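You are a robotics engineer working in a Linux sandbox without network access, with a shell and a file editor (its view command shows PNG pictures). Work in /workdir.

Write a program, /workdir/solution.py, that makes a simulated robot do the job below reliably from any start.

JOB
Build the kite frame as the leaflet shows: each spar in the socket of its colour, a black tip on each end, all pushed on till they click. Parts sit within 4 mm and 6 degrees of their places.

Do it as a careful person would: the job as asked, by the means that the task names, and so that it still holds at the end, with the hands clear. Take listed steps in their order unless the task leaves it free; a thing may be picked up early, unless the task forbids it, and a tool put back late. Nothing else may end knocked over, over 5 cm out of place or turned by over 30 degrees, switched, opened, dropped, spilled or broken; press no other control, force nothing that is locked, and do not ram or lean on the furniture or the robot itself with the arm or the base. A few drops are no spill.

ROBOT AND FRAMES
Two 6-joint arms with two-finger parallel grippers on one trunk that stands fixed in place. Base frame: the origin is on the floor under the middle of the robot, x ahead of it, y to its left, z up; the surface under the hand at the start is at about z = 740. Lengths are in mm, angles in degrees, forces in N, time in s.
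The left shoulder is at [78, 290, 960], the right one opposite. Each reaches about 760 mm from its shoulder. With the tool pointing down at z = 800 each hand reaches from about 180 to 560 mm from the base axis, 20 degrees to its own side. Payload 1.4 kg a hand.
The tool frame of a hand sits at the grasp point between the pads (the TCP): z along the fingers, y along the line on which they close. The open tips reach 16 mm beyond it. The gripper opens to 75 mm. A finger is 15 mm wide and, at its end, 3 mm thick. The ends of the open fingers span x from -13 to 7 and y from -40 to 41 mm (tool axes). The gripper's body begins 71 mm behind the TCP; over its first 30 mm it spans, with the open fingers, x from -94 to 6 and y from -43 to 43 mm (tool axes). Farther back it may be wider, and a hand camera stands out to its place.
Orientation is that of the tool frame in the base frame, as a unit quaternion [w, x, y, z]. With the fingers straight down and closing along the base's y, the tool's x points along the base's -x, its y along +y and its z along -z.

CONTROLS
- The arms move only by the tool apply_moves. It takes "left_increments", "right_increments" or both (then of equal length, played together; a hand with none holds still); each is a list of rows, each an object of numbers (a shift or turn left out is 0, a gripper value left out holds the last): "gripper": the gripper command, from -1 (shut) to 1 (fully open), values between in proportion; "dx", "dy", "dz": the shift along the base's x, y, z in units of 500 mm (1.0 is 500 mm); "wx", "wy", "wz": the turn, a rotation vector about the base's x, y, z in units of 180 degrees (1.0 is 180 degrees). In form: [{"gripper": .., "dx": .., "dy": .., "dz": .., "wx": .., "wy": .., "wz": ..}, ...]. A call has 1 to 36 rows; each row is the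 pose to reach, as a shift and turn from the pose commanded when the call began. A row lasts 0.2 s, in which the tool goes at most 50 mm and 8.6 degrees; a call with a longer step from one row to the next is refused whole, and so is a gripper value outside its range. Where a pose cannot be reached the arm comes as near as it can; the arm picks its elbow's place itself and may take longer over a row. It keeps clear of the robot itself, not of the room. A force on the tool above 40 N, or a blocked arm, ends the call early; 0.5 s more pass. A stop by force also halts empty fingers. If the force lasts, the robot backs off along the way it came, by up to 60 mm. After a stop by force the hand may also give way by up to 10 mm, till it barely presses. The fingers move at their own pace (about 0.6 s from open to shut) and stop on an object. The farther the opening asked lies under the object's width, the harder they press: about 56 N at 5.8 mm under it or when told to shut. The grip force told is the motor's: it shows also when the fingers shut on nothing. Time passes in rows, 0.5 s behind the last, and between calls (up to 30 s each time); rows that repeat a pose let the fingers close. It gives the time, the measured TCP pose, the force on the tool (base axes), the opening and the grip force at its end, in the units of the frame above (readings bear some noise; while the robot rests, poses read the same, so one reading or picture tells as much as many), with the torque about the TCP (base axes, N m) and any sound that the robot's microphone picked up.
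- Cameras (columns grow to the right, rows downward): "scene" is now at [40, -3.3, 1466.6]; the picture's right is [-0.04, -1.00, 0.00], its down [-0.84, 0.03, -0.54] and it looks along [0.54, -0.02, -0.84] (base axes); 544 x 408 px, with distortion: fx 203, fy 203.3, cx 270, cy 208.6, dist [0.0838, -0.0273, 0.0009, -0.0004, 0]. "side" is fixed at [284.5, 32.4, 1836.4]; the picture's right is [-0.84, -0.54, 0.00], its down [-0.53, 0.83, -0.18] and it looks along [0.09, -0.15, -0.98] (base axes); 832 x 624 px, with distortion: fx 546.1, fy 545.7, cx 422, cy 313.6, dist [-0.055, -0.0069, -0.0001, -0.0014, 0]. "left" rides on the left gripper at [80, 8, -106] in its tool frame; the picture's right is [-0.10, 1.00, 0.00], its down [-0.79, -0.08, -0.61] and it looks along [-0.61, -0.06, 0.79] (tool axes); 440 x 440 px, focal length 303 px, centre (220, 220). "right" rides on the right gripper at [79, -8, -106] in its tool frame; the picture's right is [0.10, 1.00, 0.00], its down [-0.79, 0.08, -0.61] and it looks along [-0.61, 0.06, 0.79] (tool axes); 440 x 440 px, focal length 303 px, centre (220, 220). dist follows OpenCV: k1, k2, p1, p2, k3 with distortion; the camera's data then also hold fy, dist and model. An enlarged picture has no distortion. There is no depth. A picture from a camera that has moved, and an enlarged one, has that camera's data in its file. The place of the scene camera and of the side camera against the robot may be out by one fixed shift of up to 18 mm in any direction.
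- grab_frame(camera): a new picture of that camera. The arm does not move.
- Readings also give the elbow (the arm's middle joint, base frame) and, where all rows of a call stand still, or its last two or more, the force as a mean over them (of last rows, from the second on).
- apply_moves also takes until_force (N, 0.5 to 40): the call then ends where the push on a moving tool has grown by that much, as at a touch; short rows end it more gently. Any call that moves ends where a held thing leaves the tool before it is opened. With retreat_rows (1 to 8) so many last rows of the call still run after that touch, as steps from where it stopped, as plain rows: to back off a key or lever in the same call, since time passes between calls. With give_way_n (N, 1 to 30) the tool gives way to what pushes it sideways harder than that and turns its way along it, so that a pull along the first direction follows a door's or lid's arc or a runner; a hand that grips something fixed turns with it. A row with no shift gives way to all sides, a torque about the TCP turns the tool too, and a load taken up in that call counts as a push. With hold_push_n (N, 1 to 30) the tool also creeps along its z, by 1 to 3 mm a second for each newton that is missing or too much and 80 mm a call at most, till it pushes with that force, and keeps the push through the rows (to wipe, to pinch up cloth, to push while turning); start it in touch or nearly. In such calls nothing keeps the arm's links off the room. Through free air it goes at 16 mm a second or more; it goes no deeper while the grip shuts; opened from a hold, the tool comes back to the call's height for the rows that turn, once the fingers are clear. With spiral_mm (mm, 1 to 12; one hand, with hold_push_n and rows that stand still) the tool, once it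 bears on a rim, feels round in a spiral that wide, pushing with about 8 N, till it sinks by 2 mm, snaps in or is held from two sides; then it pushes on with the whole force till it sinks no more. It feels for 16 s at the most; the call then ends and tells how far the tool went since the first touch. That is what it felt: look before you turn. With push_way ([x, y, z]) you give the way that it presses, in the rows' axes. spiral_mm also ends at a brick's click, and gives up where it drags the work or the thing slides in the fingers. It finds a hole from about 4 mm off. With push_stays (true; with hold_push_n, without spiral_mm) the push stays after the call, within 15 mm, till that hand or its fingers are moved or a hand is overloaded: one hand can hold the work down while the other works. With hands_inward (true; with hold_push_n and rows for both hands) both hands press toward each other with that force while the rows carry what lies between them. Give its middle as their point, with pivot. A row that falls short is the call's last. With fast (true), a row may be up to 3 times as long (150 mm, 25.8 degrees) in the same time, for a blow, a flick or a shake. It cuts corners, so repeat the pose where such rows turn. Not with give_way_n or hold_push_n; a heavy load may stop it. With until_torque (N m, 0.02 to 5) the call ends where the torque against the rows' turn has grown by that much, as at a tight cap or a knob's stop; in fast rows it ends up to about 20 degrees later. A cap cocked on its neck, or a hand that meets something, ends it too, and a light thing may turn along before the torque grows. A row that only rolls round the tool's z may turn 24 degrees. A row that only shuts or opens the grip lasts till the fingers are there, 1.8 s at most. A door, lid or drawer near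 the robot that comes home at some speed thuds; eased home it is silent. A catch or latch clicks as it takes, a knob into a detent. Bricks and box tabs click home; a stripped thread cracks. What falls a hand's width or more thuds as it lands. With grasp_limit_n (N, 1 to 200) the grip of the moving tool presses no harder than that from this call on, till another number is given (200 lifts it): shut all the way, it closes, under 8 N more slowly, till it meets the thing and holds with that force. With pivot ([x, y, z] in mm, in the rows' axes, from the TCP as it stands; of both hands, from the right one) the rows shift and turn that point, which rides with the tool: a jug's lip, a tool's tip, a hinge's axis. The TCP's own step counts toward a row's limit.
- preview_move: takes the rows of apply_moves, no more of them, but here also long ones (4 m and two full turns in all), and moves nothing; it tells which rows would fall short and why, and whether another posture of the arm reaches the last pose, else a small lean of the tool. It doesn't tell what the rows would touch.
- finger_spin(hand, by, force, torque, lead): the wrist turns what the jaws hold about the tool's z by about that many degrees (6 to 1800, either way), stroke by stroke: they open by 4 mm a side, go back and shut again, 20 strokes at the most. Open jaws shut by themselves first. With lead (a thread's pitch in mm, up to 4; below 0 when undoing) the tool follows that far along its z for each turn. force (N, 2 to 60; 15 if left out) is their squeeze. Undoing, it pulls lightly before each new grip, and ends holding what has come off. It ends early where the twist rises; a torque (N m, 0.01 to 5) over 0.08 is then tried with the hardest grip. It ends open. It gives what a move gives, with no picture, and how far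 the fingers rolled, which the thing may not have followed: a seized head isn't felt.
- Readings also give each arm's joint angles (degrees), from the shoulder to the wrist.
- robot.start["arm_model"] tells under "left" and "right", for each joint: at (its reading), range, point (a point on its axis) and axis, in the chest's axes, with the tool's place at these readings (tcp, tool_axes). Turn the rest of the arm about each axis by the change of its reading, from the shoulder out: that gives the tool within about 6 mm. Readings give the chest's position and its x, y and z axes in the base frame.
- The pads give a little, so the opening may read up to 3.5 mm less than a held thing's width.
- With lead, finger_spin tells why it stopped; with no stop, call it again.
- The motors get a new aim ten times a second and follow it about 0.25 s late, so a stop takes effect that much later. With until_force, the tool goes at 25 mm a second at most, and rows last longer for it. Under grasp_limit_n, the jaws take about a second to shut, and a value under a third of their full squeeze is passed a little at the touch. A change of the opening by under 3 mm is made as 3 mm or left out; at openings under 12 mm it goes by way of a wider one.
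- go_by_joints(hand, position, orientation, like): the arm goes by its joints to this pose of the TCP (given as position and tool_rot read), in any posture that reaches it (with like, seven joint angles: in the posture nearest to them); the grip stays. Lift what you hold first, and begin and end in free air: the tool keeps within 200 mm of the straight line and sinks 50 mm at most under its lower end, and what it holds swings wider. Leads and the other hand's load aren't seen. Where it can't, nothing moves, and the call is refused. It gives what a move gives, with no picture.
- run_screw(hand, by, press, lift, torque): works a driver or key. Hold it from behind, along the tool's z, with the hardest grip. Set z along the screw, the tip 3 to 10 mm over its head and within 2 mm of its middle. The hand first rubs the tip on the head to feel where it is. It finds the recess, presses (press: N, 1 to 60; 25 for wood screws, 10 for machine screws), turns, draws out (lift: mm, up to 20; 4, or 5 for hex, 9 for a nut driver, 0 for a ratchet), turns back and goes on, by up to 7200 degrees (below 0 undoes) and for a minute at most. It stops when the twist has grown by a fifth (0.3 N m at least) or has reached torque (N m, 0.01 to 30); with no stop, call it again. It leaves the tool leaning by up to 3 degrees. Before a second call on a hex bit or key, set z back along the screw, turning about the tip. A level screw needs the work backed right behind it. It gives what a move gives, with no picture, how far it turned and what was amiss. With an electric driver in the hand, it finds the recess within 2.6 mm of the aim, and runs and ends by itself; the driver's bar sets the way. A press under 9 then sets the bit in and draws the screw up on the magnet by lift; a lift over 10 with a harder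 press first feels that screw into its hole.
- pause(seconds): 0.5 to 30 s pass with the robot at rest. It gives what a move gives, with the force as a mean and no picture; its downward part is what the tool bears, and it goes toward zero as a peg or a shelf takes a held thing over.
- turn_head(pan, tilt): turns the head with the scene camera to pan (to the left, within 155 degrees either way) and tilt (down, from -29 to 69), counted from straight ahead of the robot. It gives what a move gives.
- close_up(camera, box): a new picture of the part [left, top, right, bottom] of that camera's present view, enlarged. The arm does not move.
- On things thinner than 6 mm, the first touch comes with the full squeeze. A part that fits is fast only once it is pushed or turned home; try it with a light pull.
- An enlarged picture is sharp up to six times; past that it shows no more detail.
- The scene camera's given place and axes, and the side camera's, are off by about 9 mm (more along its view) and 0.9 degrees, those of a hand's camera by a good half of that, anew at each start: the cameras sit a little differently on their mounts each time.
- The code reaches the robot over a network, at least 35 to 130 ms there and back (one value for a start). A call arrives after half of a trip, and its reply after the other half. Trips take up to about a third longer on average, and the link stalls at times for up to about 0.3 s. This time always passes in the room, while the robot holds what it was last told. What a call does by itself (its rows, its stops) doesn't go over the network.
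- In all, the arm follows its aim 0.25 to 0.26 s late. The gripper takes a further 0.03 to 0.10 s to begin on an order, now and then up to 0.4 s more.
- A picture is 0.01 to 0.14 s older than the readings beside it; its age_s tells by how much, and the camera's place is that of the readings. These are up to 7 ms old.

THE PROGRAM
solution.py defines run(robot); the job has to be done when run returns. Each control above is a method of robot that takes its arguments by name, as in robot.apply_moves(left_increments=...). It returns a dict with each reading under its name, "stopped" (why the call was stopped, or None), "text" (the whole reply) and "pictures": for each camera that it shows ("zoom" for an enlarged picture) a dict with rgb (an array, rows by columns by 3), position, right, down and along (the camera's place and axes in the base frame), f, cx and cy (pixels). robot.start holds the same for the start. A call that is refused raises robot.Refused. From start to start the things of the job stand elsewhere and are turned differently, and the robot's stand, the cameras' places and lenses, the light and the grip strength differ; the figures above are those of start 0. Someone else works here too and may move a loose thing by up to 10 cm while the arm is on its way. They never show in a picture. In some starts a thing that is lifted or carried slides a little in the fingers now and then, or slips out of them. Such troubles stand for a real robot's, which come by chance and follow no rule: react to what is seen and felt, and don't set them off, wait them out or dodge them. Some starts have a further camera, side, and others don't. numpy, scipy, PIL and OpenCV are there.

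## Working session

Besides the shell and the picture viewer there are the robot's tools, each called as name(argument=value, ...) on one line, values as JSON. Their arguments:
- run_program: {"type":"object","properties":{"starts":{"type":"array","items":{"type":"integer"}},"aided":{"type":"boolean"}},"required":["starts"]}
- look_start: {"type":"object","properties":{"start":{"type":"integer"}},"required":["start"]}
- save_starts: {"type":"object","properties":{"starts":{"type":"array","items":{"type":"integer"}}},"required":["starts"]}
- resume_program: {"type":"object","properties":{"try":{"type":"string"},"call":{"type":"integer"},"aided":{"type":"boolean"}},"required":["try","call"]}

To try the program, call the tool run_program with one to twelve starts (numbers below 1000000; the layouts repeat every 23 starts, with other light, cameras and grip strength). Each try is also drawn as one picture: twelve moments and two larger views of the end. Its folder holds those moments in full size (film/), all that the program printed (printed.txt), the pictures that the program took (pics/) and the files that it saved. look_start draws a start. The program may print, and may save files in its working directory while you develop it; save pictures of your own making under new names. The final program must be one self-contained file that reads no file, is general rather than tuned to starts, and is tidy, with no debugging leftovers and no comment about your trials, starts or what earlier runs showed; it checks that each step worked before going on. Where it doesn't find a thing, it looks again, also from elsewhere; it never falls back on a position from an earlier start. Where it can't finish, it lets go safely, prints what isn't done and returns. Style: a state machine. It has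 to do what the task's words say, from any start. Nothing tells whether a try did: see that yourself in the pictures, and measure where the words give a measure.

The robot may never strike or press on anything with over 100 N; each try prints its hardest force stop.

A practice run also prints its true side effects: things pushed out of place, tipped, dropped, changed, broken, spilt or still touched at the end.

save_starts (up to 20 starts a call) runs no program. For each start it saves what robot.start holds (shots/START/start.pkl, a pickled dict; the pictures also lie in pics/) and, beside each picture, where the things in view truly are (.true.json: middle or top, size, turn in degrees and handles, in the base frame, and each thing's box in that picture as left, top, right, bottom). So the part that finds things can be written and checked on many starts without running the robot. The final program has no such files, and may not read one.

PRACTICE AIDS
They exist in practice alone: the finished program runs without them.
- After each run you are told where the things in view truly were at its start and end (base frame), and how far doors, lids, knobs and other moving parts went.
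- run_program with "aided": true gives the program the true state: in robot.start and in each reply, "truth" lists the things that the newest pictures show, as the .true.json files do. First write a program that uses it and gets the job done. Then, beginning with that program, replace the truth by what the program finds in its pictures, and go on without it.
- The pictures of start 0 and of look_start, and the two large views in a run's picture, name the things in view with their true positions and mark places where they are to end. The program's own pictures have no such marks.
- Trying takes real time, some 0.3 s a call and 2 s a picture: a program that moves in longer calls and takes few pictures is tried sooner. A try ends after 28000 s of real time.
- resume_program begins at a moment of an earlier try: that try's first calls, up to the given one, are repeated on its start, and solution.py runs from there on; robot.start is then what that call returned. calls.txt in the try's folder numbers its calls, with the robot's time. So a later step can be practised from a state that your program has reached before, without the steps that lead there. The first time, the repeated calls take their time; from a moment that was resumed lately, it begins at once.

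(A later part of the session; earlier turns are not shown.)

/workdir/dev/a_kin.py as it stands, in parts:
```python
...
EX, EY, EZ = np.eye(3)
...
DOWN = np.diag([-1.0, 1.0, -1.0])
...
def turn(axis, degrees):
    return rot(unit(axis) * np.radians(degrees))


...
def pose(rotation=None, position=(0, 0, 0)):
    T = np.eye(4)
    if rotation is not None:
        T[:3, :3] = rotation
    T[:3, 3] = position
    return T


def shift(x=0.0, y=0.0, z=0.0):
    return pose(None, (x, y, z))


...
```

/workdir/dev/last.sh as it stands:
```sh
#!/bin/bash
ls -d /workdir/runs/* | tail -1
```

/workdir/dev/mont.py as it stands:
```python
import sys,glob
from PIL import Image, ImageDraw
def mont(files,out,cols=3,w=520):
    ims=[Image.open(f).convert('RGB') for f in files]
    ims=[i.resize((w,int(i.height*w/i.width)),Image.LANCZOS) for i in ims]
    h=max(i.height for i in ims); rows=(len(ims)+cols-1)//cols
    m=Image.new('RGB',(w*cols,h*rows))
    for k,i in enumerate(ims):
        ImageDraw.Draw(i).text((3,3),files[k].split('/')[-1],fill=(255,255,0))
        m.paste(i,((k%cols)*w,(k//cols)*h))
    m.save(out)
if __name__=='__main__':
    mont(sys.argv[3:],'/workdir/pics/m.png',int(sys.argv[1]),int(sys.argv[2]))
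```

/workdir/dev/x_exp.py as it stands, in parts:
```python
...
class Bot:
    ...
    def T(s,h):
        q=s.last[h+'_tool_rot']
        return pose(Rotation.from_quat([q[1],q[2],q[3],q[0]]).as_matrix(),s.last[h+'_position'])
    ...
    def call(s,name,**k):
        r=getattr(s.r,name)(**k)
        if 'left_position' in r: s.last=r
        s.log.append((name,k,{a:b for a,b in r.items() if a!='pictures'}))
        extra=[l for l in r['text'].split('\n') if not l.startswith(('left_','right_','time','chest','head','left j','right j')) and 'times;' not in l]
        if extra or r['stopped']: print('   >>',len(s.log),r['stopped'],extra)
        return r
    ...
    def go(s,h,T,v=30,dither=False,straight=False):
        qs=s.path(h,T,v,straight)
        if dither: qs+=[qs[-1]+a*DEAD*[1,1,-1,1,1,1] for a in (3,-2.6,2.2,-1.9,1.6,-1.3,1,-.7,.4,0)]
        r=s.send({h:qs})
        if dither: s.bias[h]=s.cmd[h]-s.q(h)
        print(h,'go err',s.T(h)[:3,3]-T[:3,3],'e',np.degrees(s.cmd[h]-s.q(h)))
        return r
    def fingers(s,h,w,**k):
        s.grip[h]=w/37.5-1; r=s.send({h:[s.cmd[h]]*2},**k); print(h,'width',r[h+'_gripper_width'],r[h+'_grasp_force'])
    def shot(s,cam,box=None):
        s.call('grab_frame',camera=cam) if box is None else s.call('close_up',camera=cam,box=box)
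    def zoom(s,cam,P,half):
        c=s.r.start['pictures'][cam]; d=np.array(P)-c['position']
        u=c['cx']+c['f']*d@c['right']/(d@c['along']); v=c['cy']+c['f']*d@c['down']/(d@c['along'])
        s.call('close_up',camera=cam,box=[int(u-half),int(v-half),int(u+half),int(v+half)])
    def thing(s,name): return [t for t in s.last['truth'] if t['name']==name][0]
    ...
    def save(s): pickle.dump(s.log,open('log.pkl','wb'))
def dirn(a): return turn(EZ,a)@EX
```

View /workdir/pics/m.png

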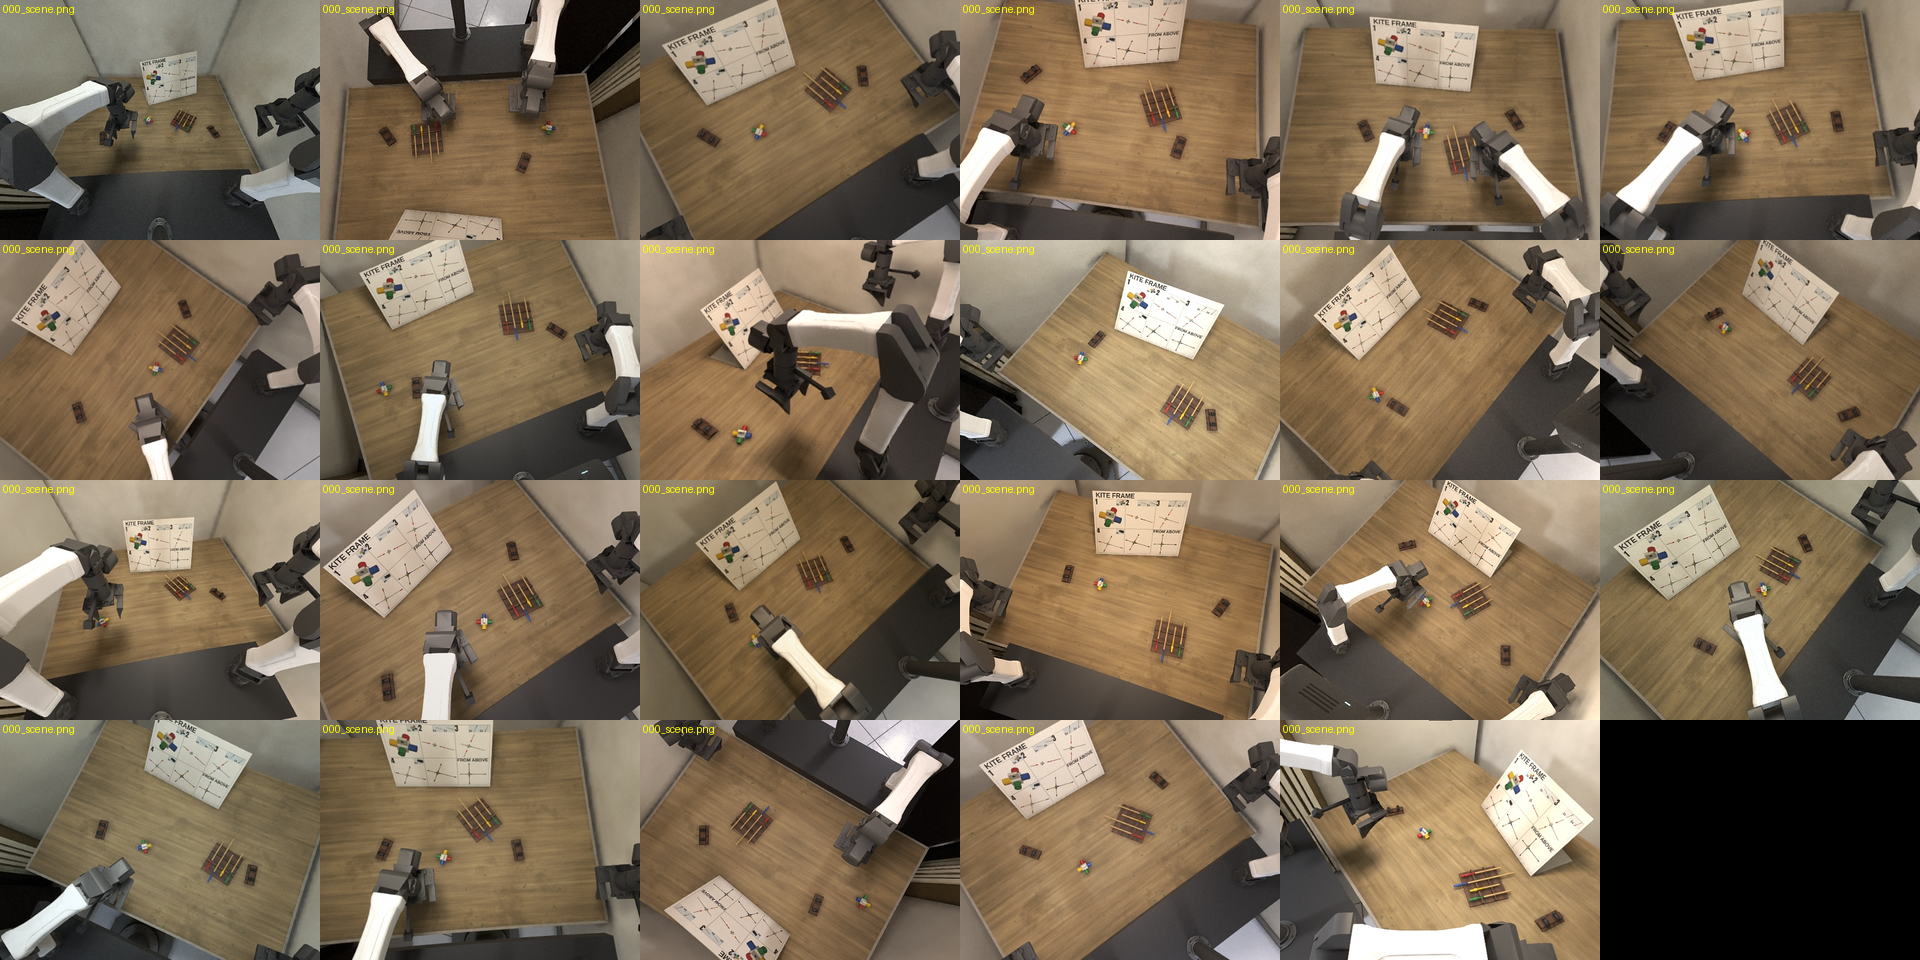

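```bash
cd /workdir; cat > dev/e6.py <<'E'
def run(robot):
    b=Bot(robot)
    try: main(b)
    finally: b.save()
def near(b,name,P):
    return min([t for t in b.last['truth'] if t['name']==name],key=lambda t:np.linalg.norm(np.array(t['centre'])-P))
def main(b):
    h='right'
    t=near(b,'spar tip',[445,-378,761]); P=np.array(t['centre'])
    # end grasp, pitched outward 35
    G=pose(turn(EZ,t['yaw'])@DOWN@turn(EY,-35),P)@shift(-2,0,-11)
    b.grip[h]=42/37.5-1
    b.go(h,G@shift(z=-120)); b.shot(h)
    b.go(h,G@shift(z=-45),dither=True); b.shot(h,[120,60,340,280]); b.zoom('side',P,50)
    b.go(h,G,v=10,dither=True,straight=True); b.shot(h,[150,110,290,250]); b.zoom('side',P,50)
    b.fingers(h,0); b.shot(h,[150,110,290,250])
    b.go(h,shift(z=50)@G,v=15,straight=True); b.shot(h,[150,110,290,250]); print(near(b,'spar tip',P+[0,0,50]))
    Q=np.array([330,-100,747.])
    G2=pose(turn(EZ,60)@DOWN@turn(EY,-35),Q)@shift(-2,0,-11)
    b.go(h,shift(z=60)@G2); b.go(h,shift(z=10)@G2,dither=True); b.shot(h,[150,110,290,250]); print(near(b,'spar tip',Q))
    b.go(h,shift(z=-6)@G2,v=4,straight=True); b.shot(h,[150,110,290,250]); print(near(b,'spar tip',Q))
    b.fingers(h,40); b.shot(h,[150,110,290,250]); print(near(b,'spar tip',Q))
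    b.go(h,G2@shift(z=-60),v=12,straight=True); b.shot(h,[120,60,340,280]); print(near(b,'spar tip',Q))
    b.call('pause',seconds=10); b.shot(h,[120,60,340,280]); t=near(b,'spar tip',Q); print(t)
    P=np.array(t['centre'])
    G=pose(turn(EZ,t['yaw']+90)@DOWN@turn(EY,15),P)@shift(-2,0,-10)
    b.grip[h]=30/37.5-1
    b.go(h,G@shift(z=-45),dither=True); b.shot(h,[120,60,340,280])
    b.go(h,G,v=10,dither=True,straight=True); b.shot(h,[150,110,290,250])
    b.fingers(h,0); b.shot(h,[150,110,290,250])
    b.go(h,shift(z=50)@G,v=15,straight=True); b.shot(h,[150,110,290,250]); print(near(b,'spar tip',P+[0,0,50]))
    b.go(h,shift(z=12)@G,v=15,straight=True,dither=True); b.shot(h,[150,110,290,250]); print(near(b,'spar tip',P))
    b.fingers(h,40); b.call('pause',seconds=3); b.shot(h); print('dropped',near(b,'spar tip',P))
    b.go(h,shift(z=90)@G,v=15,straight=True)
    # spar relay
    sp=b.thing('blue spar'); u=dirn(sp['yaw']-90)
    G=pose(turn(EZ,sp['yaw']+90)@DOWN@turn(EY,-25),np.array(sp['centre'])+u*(120.5-55))@shift(-2,0,-11)
    b.grip[h]=24/37.5-1
    b.go(h,shift(z=120)@G); b.shot(h); b.go(h,G@shift(z=-45),dither=True); b.shot(h,[120,20,340,240])
    b.go(h,G,v=10,dither=True,straight=True); b.fingers(h,0);b.shot(h,[120,20,340,240])
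    b.go(h,shift(z=50)@G,v=15,straight=True); b.shot(h,[120,20,340,240]); print(b.thing('blue spar'))
    G2=pose(turn(EZ,100)@DOWN@turn(EY,-25),[270,-60,745])@shift(-2,0,-11)
    b.go(h,shift(z=60)@G2); b.go(h,shift(z=10)@G2,dither=True); b.shot(h,[120,20,340,240]); print(b.thing('blue spar'))
    b.go(h,shift(z=-6)@G2,v=4,straight=True); b.shot(h,[120,20,340,240]); print(b.thing('blue spar'))
    b.fingers(h,24); b.go(h,G2@shift(z=-60),v=12,straight=True); b.shot(h); print(b.thing('blue spar'))
    b.call('pause',seconds=10); b.shot(h,[120,20,340,240]); sp=b.thing('blue spar'); print(sp); u=dirn(sp['yaw']-90)
    G=pose(turn(EZ,sp['yaw']+90)@DOWN@turn(EY,15),np.array(sp['centre'])+u*(120.5-42)+[0,0,1])@shift(-2,0,-11)
    b.go(h,G@shift(z=-45),dither=True); b.shot(h,[120,20,340,240])
    b.go(h,shift(z=-3)@G,v=10,dither=True,straight=True); b.fingers(h,0);b.shot(h,[120,20,340,240])
    b.go(h,shift(z=50)@G,v=15,straight=True); b.shot(h,[120,20,340,240]); print(b.thing('blue spar'),b.T(h))
    b.zoom('side',b.T(h)[:3,3],60)
    b.fingers(h,40); b.call('pause',seconds=3); b.shot(h); print('dropped',b.thing('blue spar'))
E
cat dev/a_kin.py dev/b_body.py dev/x_exp.py dev/e6.py > solution.py
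```

```text
(no output)
```

run_program(starts=[0], aided=true)

```text
start 0: the program ran to its end; ended at 109 s after 67 calls; force stops 0; side effects: none; picture: runs/016_start0/film.png
truly, at the start (base frame, mm): centre cross middle [531.0, 52.0, 757.0], turned 156.0 degrees; yellow spar middle [510.0, -218.0, 759.0], turned -123.0 degrees; spar tip middle [385.0, 340.0, 761.0], turned 12.0 degrees; blue spar middle [536.0, -194.0, 759.0], turned -123.0 degrees; spar tip middle [405.0, -394.0, 761.0], turned 22.0 degrees; red spar middle [554.0, -166.0, 759.0], turned -123.0 degrees; spar tip middle [428.0, 350.0, 761.0], turned 12.0 degrees; green spar middle [499.0, -252.0, 759.0], turned -123.0 degrees; spar tip middle [445.0, -378.0, 761.0], turned 22.0 degrees; tip board middle [406.0, 344.0, 748.0], turned -77.0 degrees; tip board middle [425.0, -387.0, 748.0], turned -68.0 degrees
truly, at the end (base frame, mm): centre cross middle [531.0, 52.0, 757.0], turned 156.0 degrees; yellow spar middle [508.0, -221.0, 759.0], turned -122.0 degrees; spar tip middle [385.0, 340.0, 761.0], turned 12.0 degrees; blue spar middle [260.0, 8.0, 744.0], turned 9.0 degrees; spar tip middle [405.0, -394.0, 761.0], turned 22.0 degrees; red spar middle [552.0, -169.0, 759.0], turned -123.0 degrees; spar tip middle [428.0, 350.0, 761.0], turned 12.0 degrees; green spar middle [498.0, -254.0, 759.0], turned -123.0 degrees; spar tip middle [332.0, -103.0, 747.0], turned 59.0 degrees; spar rest middle [518.0, -206.0, 750.0], turned -123.0 degrees; tip board middle [406.0, 344.0, 748.0], turned -77.0 degrees; tip board middle [425.0, -387.0, 748.0], turned -68.0 degrees
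top_z': [739.0, 755.0]}
right go err [-0.8 -3.3 -5.9] e [ 0.1 -0.6 -0.9  0.6 -0.   0.1]
right go err [0.8 1.3 2.6] e [-0.2  0.5 -0.6  0.6  0.3  0.9]
   >> 39 None ['taken']
right go err [ 2.  -0.6  1.3] e [ 0.1  0.   0.  -0.1  0.2  0.1]
right go err [-2.5  0.2 -2.7] e [-0.1 -0.2 -0.3  0.1  0.  -0. ]
right width 4.5 56.0
right go err [-1.  -0.5 -6.3] e [-0.1 -1.1 -0.2  0.2 -0.1 -0. ]
{'name': 'blue spar', 'centre': [536.0, -196.0, 805.0], 'size': [10.0, 10.0, 241.0], 'yaw': -123.0, 'tilt': 90, 'foot_top_z': [798.0, 813.0]}
right go err [ 3.7 -1.8 -0.3] e [ 0.4 -0.6  0.3 -0.4 -0.3 -0. ]
right go err [2.5 1.8 2.2] e [-0.1 -0.2  0.4 -0.6 -0.1 -0.1]
{'name': 'blue spar', 'centre': [261.0, 8.0, 762.0], 'size': [10.0, 10.0, 241.0], 'yaw': 10.0, 'tilt': 88, 'foot_top_z': [752.0, 772.0]}
right go err [2.8 2.3 7. ] e [-0.1  1.1  0.8 -1.4 -0.2 -0.2]
{'name': 'blue spar', 'centre': [261.0, 8.0, 752.0], 'size': [10.0, 10.0, 241.0], 'yaw': 10.0, 'tilt': 88, 'foot_top_z': [741.0, 762.0]}
right width 24.3 0.1
right go err [-2.5 -2.1 -4.4] e [-0.2 -0.6 -0.3  0.2 -0.3 -0.5]
   >> 54 None ['taken']
{'name': 'blue spar', 'centre': [260.0, 8.0, 744.0], 'size': [10.0, 10.0, 241.0], 'yaw': 9.0, 'tilt': 91, 'foot_top_z': [737.0, 752.0]}
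{'name': 'blue spar', 'centre': [260.0, 8.0, 744.0], 'size': [10.0, 10.0, 241.0], 'yaw': 9.0, 'tilt': 91, 'foot_top_z': [737.0, 752.0]}
   >> 57 None ['right hand out of reach, approached as far as the arm can: row 6 (row 6: the arm would meet the other arm; short by 9.0 mm and 8.0 degrees)']
right go err [ 2.7 -9.  -0.1] e [ 3.9  5.9 -7.1  6.4  6.1  4. ]
   >> 59 None ['right hand out of reach, approached as far as the arm can: row 2 (row 2: the arm would meet the other arm; short by 7.0 mm and 1.0 degrees)']
right go err [-0.6  1.  35.6] e [ 5.9 14.4 -9.9  4.5 10.7  6.3]
right width 0.0 38.3
   >> 62 None ['right hand out of reach, approached as far as the arm can: row 1 (row 1: the arm would meet the other arm; short by 10.0 mm and 3.0 degrees)']
right go err [  0.2   2.  -18.2] e [  7.8  15.4 -14.3  11.8  15.4   8.7]
{'name': 'blue spar', 'centre': [260.0, 8.0, 744.0], 'size': [10.0, 10.0, 241.0], 'yaw': 9.0, 'tilt': 91, 'foot_top_z': [737.0, 752.0]} [[  0.2  -1.    0.  271.7]
 [ -1.   -0.1  -0.2 -62.8]
 [  0.2   0.   -1.  786.9]
 [  0.    0.    0.    1. ]]
right width 40.0 0.0
   >> 67 None ['taken']
dropped {'name': 'blue spar', 'centre': [260.0, 8.0, 744.0], 'size': [10.0, 10.0, 241.0], 'yaw': 9.0, 'tilt': 91, 'foot_top_z': [737.0, 752.0]}
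```

```bash
cd /workdir; d=$(sh dev/last.sh); cut -c1-170 $d/printed.txt | grep -v "go err"; python dev/mont.py 7 280 $(ls $d/pics/*.png | grep -v 000_)
```

```text
   >> 2 None ['taken']
right width 25.1 55.3
{'name': 'spar tip', 'centre': [445.0, -376.0, 806.0], 'size': [14.0, 14.0, 26.0], 'yaw': 3.0, 'tilt': 87, 'foot_top_z': [797.0, 814.0]}
{'name': 'spar tip', 'centre': [331.0, -98.0, 758.0], 'size': [14.0, 14.0, 26.0], 'yaw': 46.0, 'tilt': 88, 'foot_top_z': [749.0, 766.0]}
{'name': 'spar tip', 'centre': [332.0, -97.0, 747.0], 'size': [14.0, 14.0, 26.0], 'yaw': 47.0, 'tilt': 88, 'foot_top_z': [739.0, 755.0]}
right width 40.2 0.1
{'name': 'spar tip', 'centre': [332.0, -96.0, 747.0], 'size': [14.0, 14.0, 26.0], 'yaw': 59.0, 'tilt': 90, 'foot_top_z': [739.0, 755.0]}
{'name': 'spar tip', 'centre': [332.0, -96.0, 747.0], 'size': [14.0, 14.0, 26.0], 'yaw': 59.0, 'tilt': 90, 'foot_top_z': [739.0, 755.0]}
{'name': 'spar tip', 'centre': [332.0, -96.0, 747.0], 'size': [14.0, 14.0, 26.0], 'yaw': 59.0, 'tilt': 90, 'foot_top_z': [739.0, 755.0]}
right width 12.8 55.9
{'name': 'spar tip', 'centre': [330.0, -102.0, 786.0], 'size': [14.0, 14.0, 26.0], 'yaw': 58.0, 'tilt': 90, 'foot_top_z': [778.0, 795.0]}
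{'name': 'spar tip', 'centre': [332.0, -103.0, 753.0], 'size': [14.0, 14.0, 26.0], 'yaw': 59.0, 'tilt': 90, 'foot_top_z': [745.0, 762.0]}
right width 39.8 0.0
   >> 36 None ['taken']
dropped {'name': 'spar tip', 'centre': [332.0, -103.0, 747.0], 'size': [14.0, 14.0, 26.0], 'yaw': 59.0, 'tilt': 90, 'foot_top_z': [739.0, 755.0]}
   >> 39 None ['taken']
right width 4.5 56.0
{'name': 'blue spar', 'centre': [536.0, -196.0, 805.0], 'size': [10.0, 10.0, 241.0], 'yaw': -123.0, 'tilt': 90, 'foot_top_z': [798.0, 813.0]}
{'name': 'blue spar', 'centre': [261.0, 8.0, 762.0], 'size': [10.0, 10.0, 241.0], 'yaw': 10.0, 'tilt': 88, 'foot_top_z': [752.0, 772.0]}
{'name': 'blue spar', 'centre': [261.0, 8.0, 752.0], 'size': [10.0, 10.0, 241.0], 'yaw': 10.0, 'tilt': 88, 'foot_top_z': [741.0, 762.0]}
right width 24.3 0.1
   >> 54 None ['taken']
{'name': 'blue spar', 'centre': [260.0, 8.0, 744.0], 'size': [10.0, 10.0, 241.0], 'yaw': 9.0, 'tilt': 91, 'foot_top_z': [737.0, 752.0]}
{'name': 'blue spar', 'centre': [260.0, 8.0, 744.0], 'size': [10.0, 10.0, 241.0], 'yaw': 9.0, 'tilt': 91, 'foot_top_z': [737.0, 752.0]}
   >> 57 None ['right hand out of reach, approached as far as the arm can: row 6 (row 6: the arm would meet the other arm; short by 9.0 mm and 8.0 degrees)']
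   >> 59 None ['right hand out of reach, approached as far as the arm can: row 2 (row 2: the arm would meet the other arm; short by 7.0 mm and 1.0 degrees)']
right width 0.0 38.3
   >> 62 None ['right hand out of reach, approached as far as the arm can: row 1 (row 1: the arm would meet the other arm; short by 10.0 mm and 3.0 degrees)']
{'name': 'blue spar', 'centre': [260.0, 8.0, 744.0], 'size': [10.0, 10.0, 241.0], 'yaw': 9.0, 'tilt': 91, 'foot_top_z': [737.0, 752.0]} [[  0.2  -1.    0.  271.7]
 [ -1.   -0.1  -0.2 -62.8]
 [  0.2   0.   -1.  786.9]
 [  0.    0.    0.    1. ]]
right width 40.0 0.0
   >> 67 None ['taken']
dropped {'name': 'blue spar', 'centre': [260.0, 8.0, 744.0], 'size': [10.0, 10.0, 241.0], 'yaw': 9.0, 'tilt': 91, 'foot_top_z': [737.0, 752.0]}
```

View /workdir/pics/m.png

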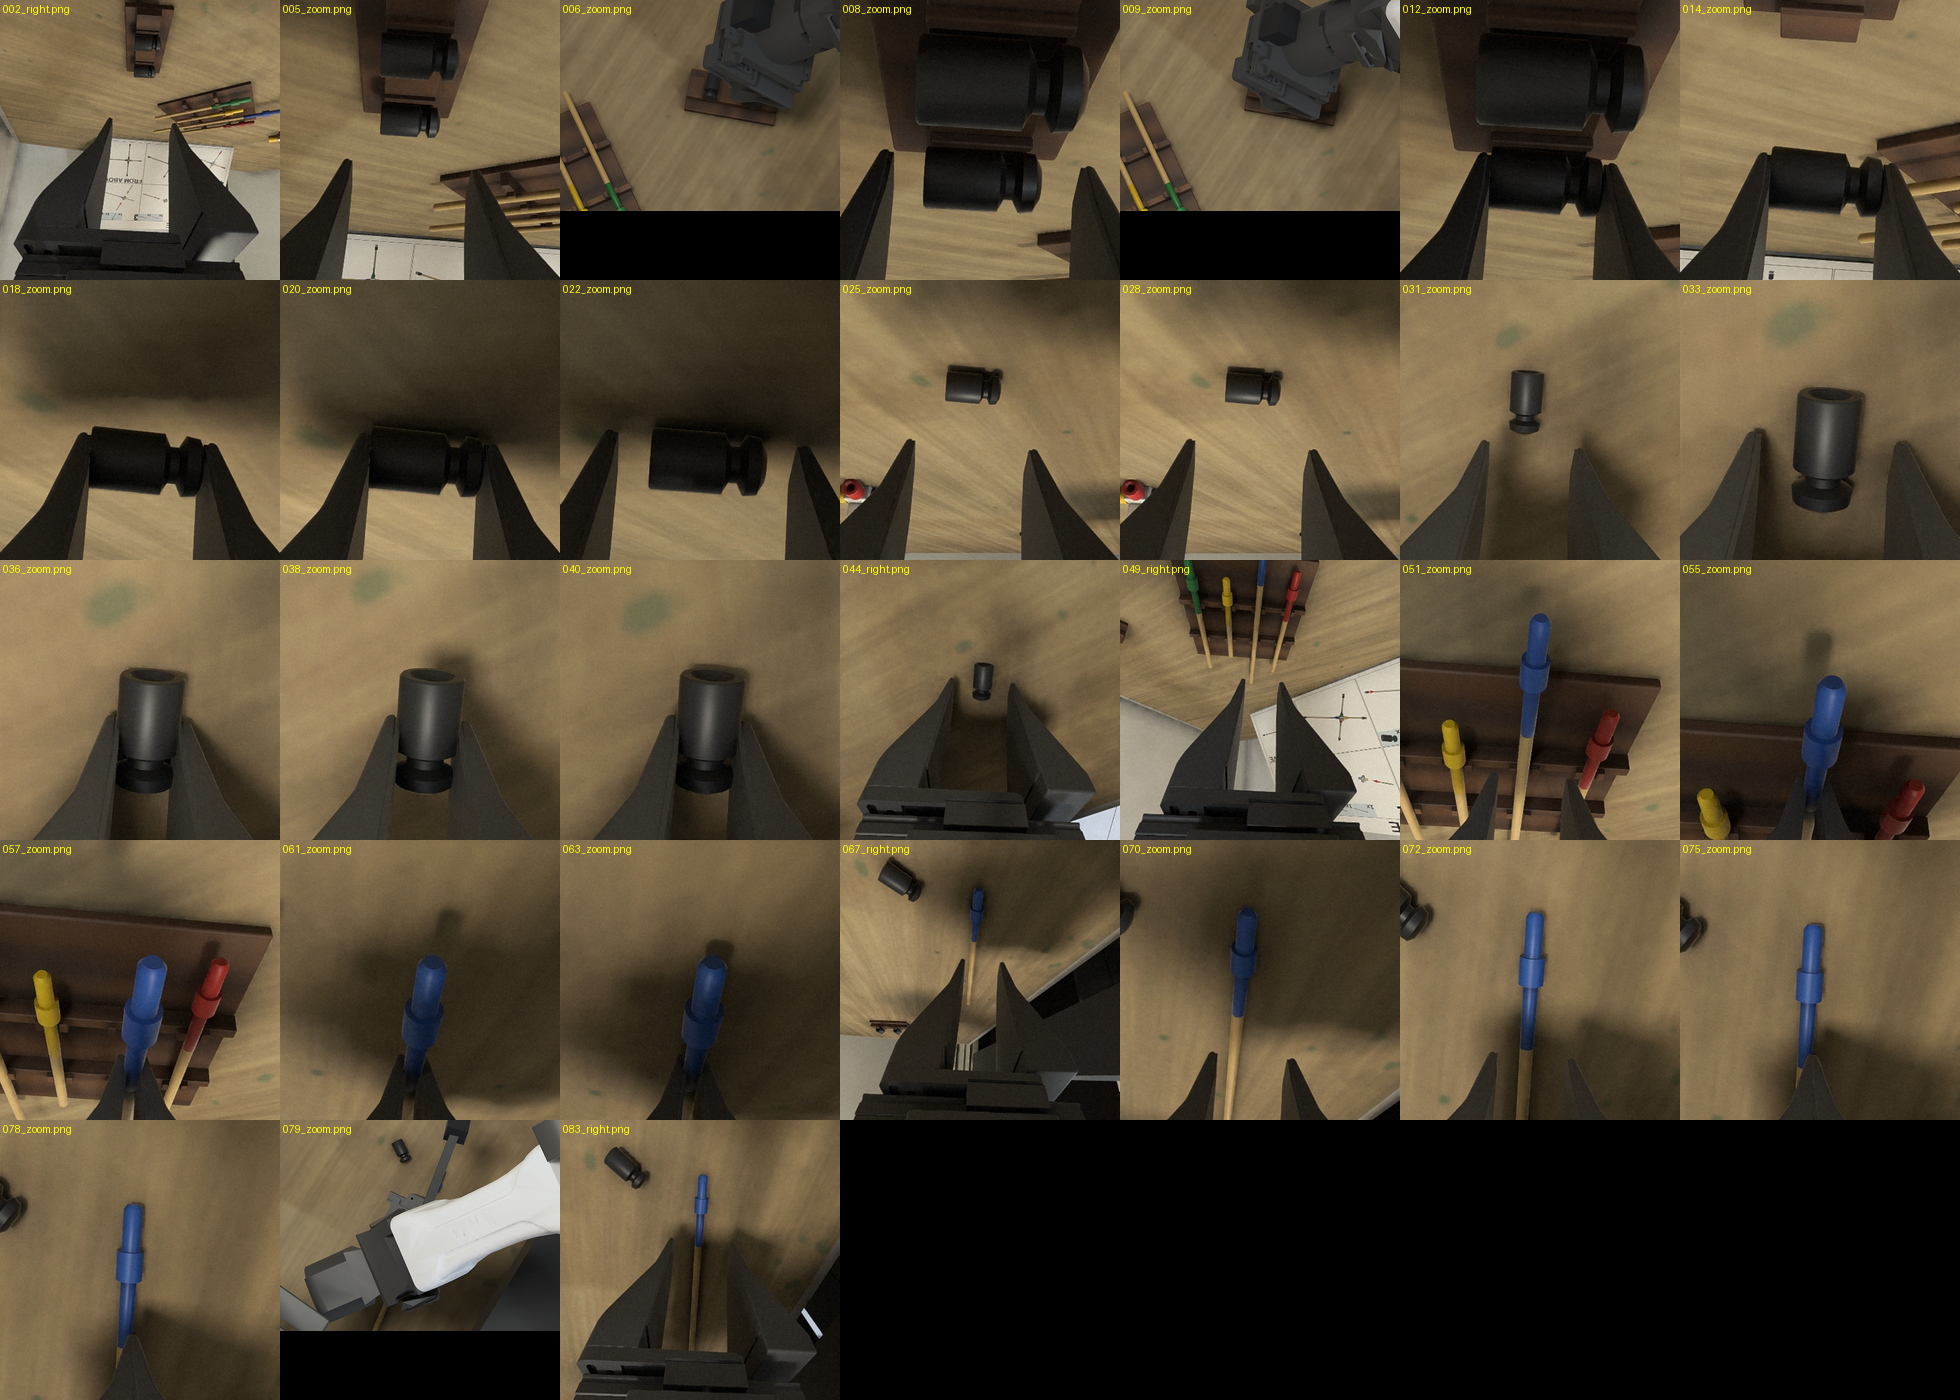

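```bash
cd /workdir
cat > dev/t5.py <<'E'
import pickle,json,glob,numpy as np,cv2
from PIL import Image
def ortho(p,z=740,res=3):
    xs=np.arange(1100,-100,-res); ys=np.arange(800,-800,-res)
    P=np.stack(list(np.meshgrid(xs,ys,indexing='ij'))+[np.full((len(xs),len(ys)),z)],-1).reshape(-1,3).astype(float)
    R=np.array([p['right'],p['down'],p['along']]); c=(P-p['position'])@R.T
    ok=(c[:,2]>0)&(np.hypot(c[:,0],c[:,1])<1.7*c[:,2])
    K=np.array([[p['f'],0,p['cx']],[0,p.get('fy',p['f']),p['cy']],[0,0,1.]])
    uv=cv2.projectPoints(c,np.zeros(3),np.zeros(3),K,np.array(p.get('dist',[0]*5),float))[0].reshape(-1,2); uv[~ok]=-9
    im=cv2.remap(np.array(p['rgb']),uv.reshape(len(xs),len(ys),2).astype(np.float32),None,cv2.INTER_LINEAR)
    for x in range(0,1100,200): im[(1100-x)//res,::4]=(0,255,255)
    for y in range(-600,700,300): im[::4,(800-y)//res]=(0,255,255)
    return im
ims=[]
for s in (1,4,7,9,15,20):
    st=pickle.load(open(f'shots/{s}/start.pkl','rb'))
    ims.append(np.vstack([ortho(st['pictures'][c]) for c in ('scene','side')]))
Image.fromarray(np.vstack([np.hstack(ims[:3]),np.hstack(ims[3:])])).save('pics/m.png')
for s in range(23):
    for f in glob.glob(f'shots/{s}/pics/*.true.json'):
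        d=json.load(open(f)); d=d if isinstance(d,list) else d.get('things',d)
        L=[t for t in d if t['name']=='leaflet']
        if L: print(s,L[0]['centre'],L[0]['size'],L[0]['yaw'],L[0].get('tilt')); break
E
python dev/t5.py; grep -h -o "leaflet middle[^;]*" runs/*/printed.txt | head -3
```

```text
(no output)
```

View /workdir/pics/m.png

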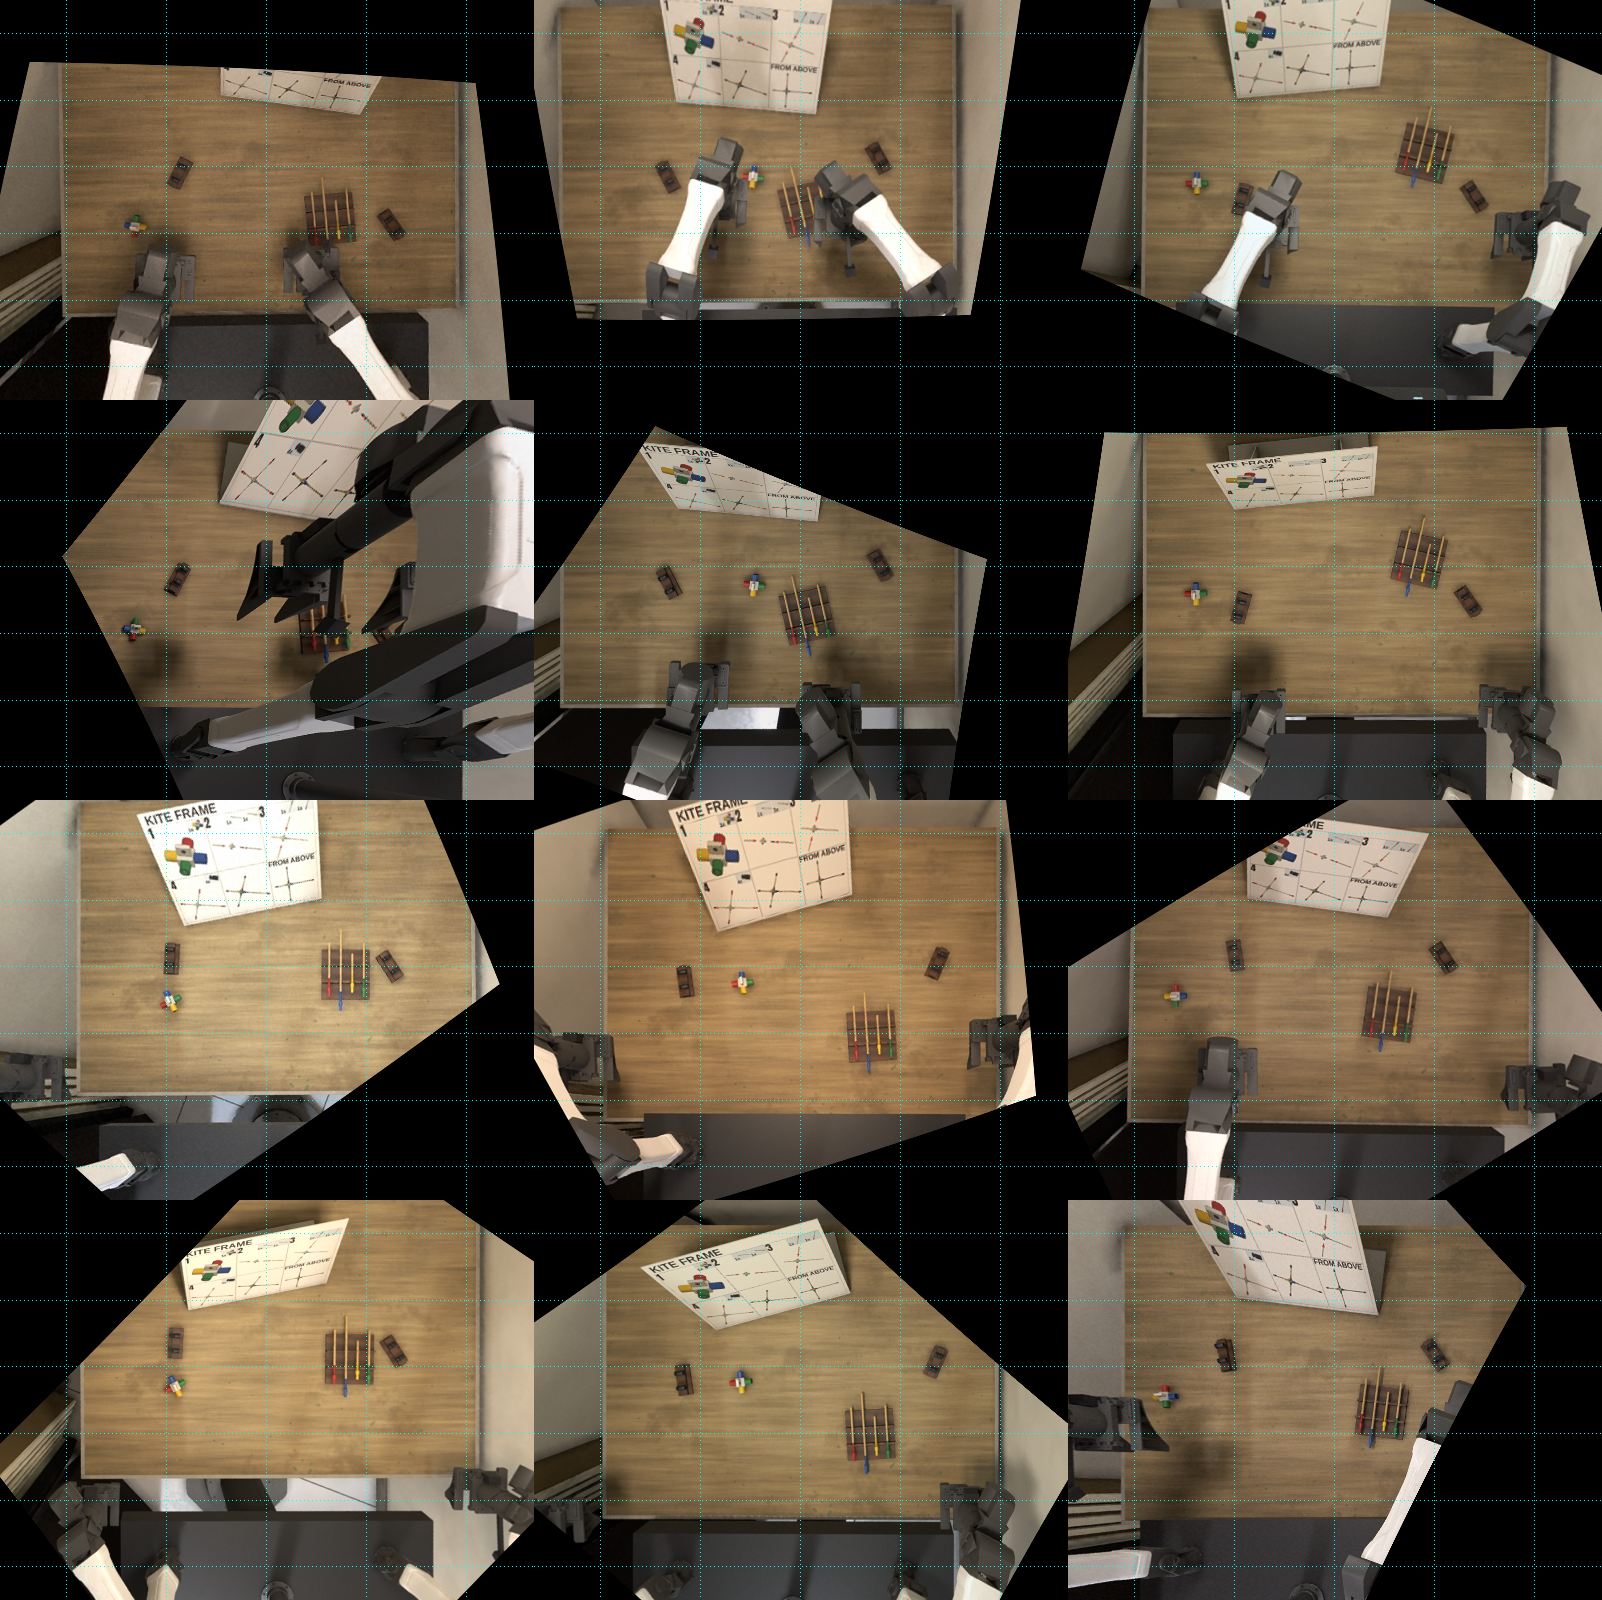

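```bash
cd /workdir; head -c 700 shots/3/pics/000_left.true.json; echo; cat > dev/t6.py <<'E'
import pickle,json,glob,numpy as np,cv2
np.set_printoptions(precision=0,suppress=True,linewidth=200)
for s in range(23):
    st=pickle.load(open(f'shots/{s}/start.pkl','rb')); out=[]
    for c in ('scene','side','left','right'):
        p=st['pictures'][c]; d=json.load(open(f'shots/{s}/pics/000_{c}.true.json'))
        d=d if isinstance(d,list) else [v for v in d.values() if isinstance(v,list)][0]
        E=[]
        for t in d:
            if t['name'] not in('spar tip','centre cross'): continue
            b=t['box']; H,W=np.array(p['rgb']).shape[:2]
            if min(b[:2])<2 or b[2]>W-2 or b[3]>H-2: continue
            K=np.array([[p['f'],0,p['cx']],[0,p.get('fy',p['f']),p['cy']],[0,0,1.]])
            n=cv2.undistortPoints(np.array([[[(b[0]+b[2])/2,(b[1]+b[3])/2]]],float),K,np.array(p.get('dist',[0]*5),float)).ravel()
            r=n[0]*np.array(p['right'])+n[1]*np.array(p['down'])+p['along']
            P=p['position']+r*(t['centre'][2]-p['position'][2])/r[2]
            E.append((P-t['centre'])[:2])
        out.append(f"{c} {str(np.mean(E,0)) if E else '-':12s}")
    print(s,*out,np.array(st['pictures']['scene']['position']),int(st['pictures']['scene']['f']))
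E
python dev/t6.py; python dev/mont.py 8 240 $(for i in $(seq 0 15); do echo shots/$i/pics/*left.png shots/$i/pics/*right.png; done)
```

```text
{"time_s": 0.0, "things": [{"name": "centre cross", "centre": [472.0, 199.0, 757.0], "size": [64.0, 64.0, 34.0], "yaw": 151.0, "tilt": 0, "foot_top_z": [740.0, 774.0], "box": [184, 183, 234, 226]}, {"name": "yellow spar", "centre": [629.0, -189.0, 759.0], "size": [10.0, 10.0, 116.0], "yaw": -67.0, "tilt": 90, "foot_top_z": [753.0, 765.0], "box": [0, 293, 12, 304]}, {"name": "spar tip", "centre": [682.0, 425.0, 761.0], "size": [14.0, 14.0, 26.0], "yaw": -38.0, "tilt": 90, "foot_top_z": [753.0, 769.0]}, {"name": "blue spar", "centre": [624.0, -154.0, 759.0], "size": [10.0, 10.0, 241.0], "yaw": -67.0, "tilt": 90, "foot_top_z": [753.0, 765.0], "box": [0, 278, 24, 299]}, {"name": "spar tip", "cenTraceback (most recent call last):
  File "/workdir/dev/t6.py", line 11, in <module>
    b=t['box']; H,W=np.array(p['rgb']).shape[:2]
      ~^^^^^^^
KeyError: 'box'
```

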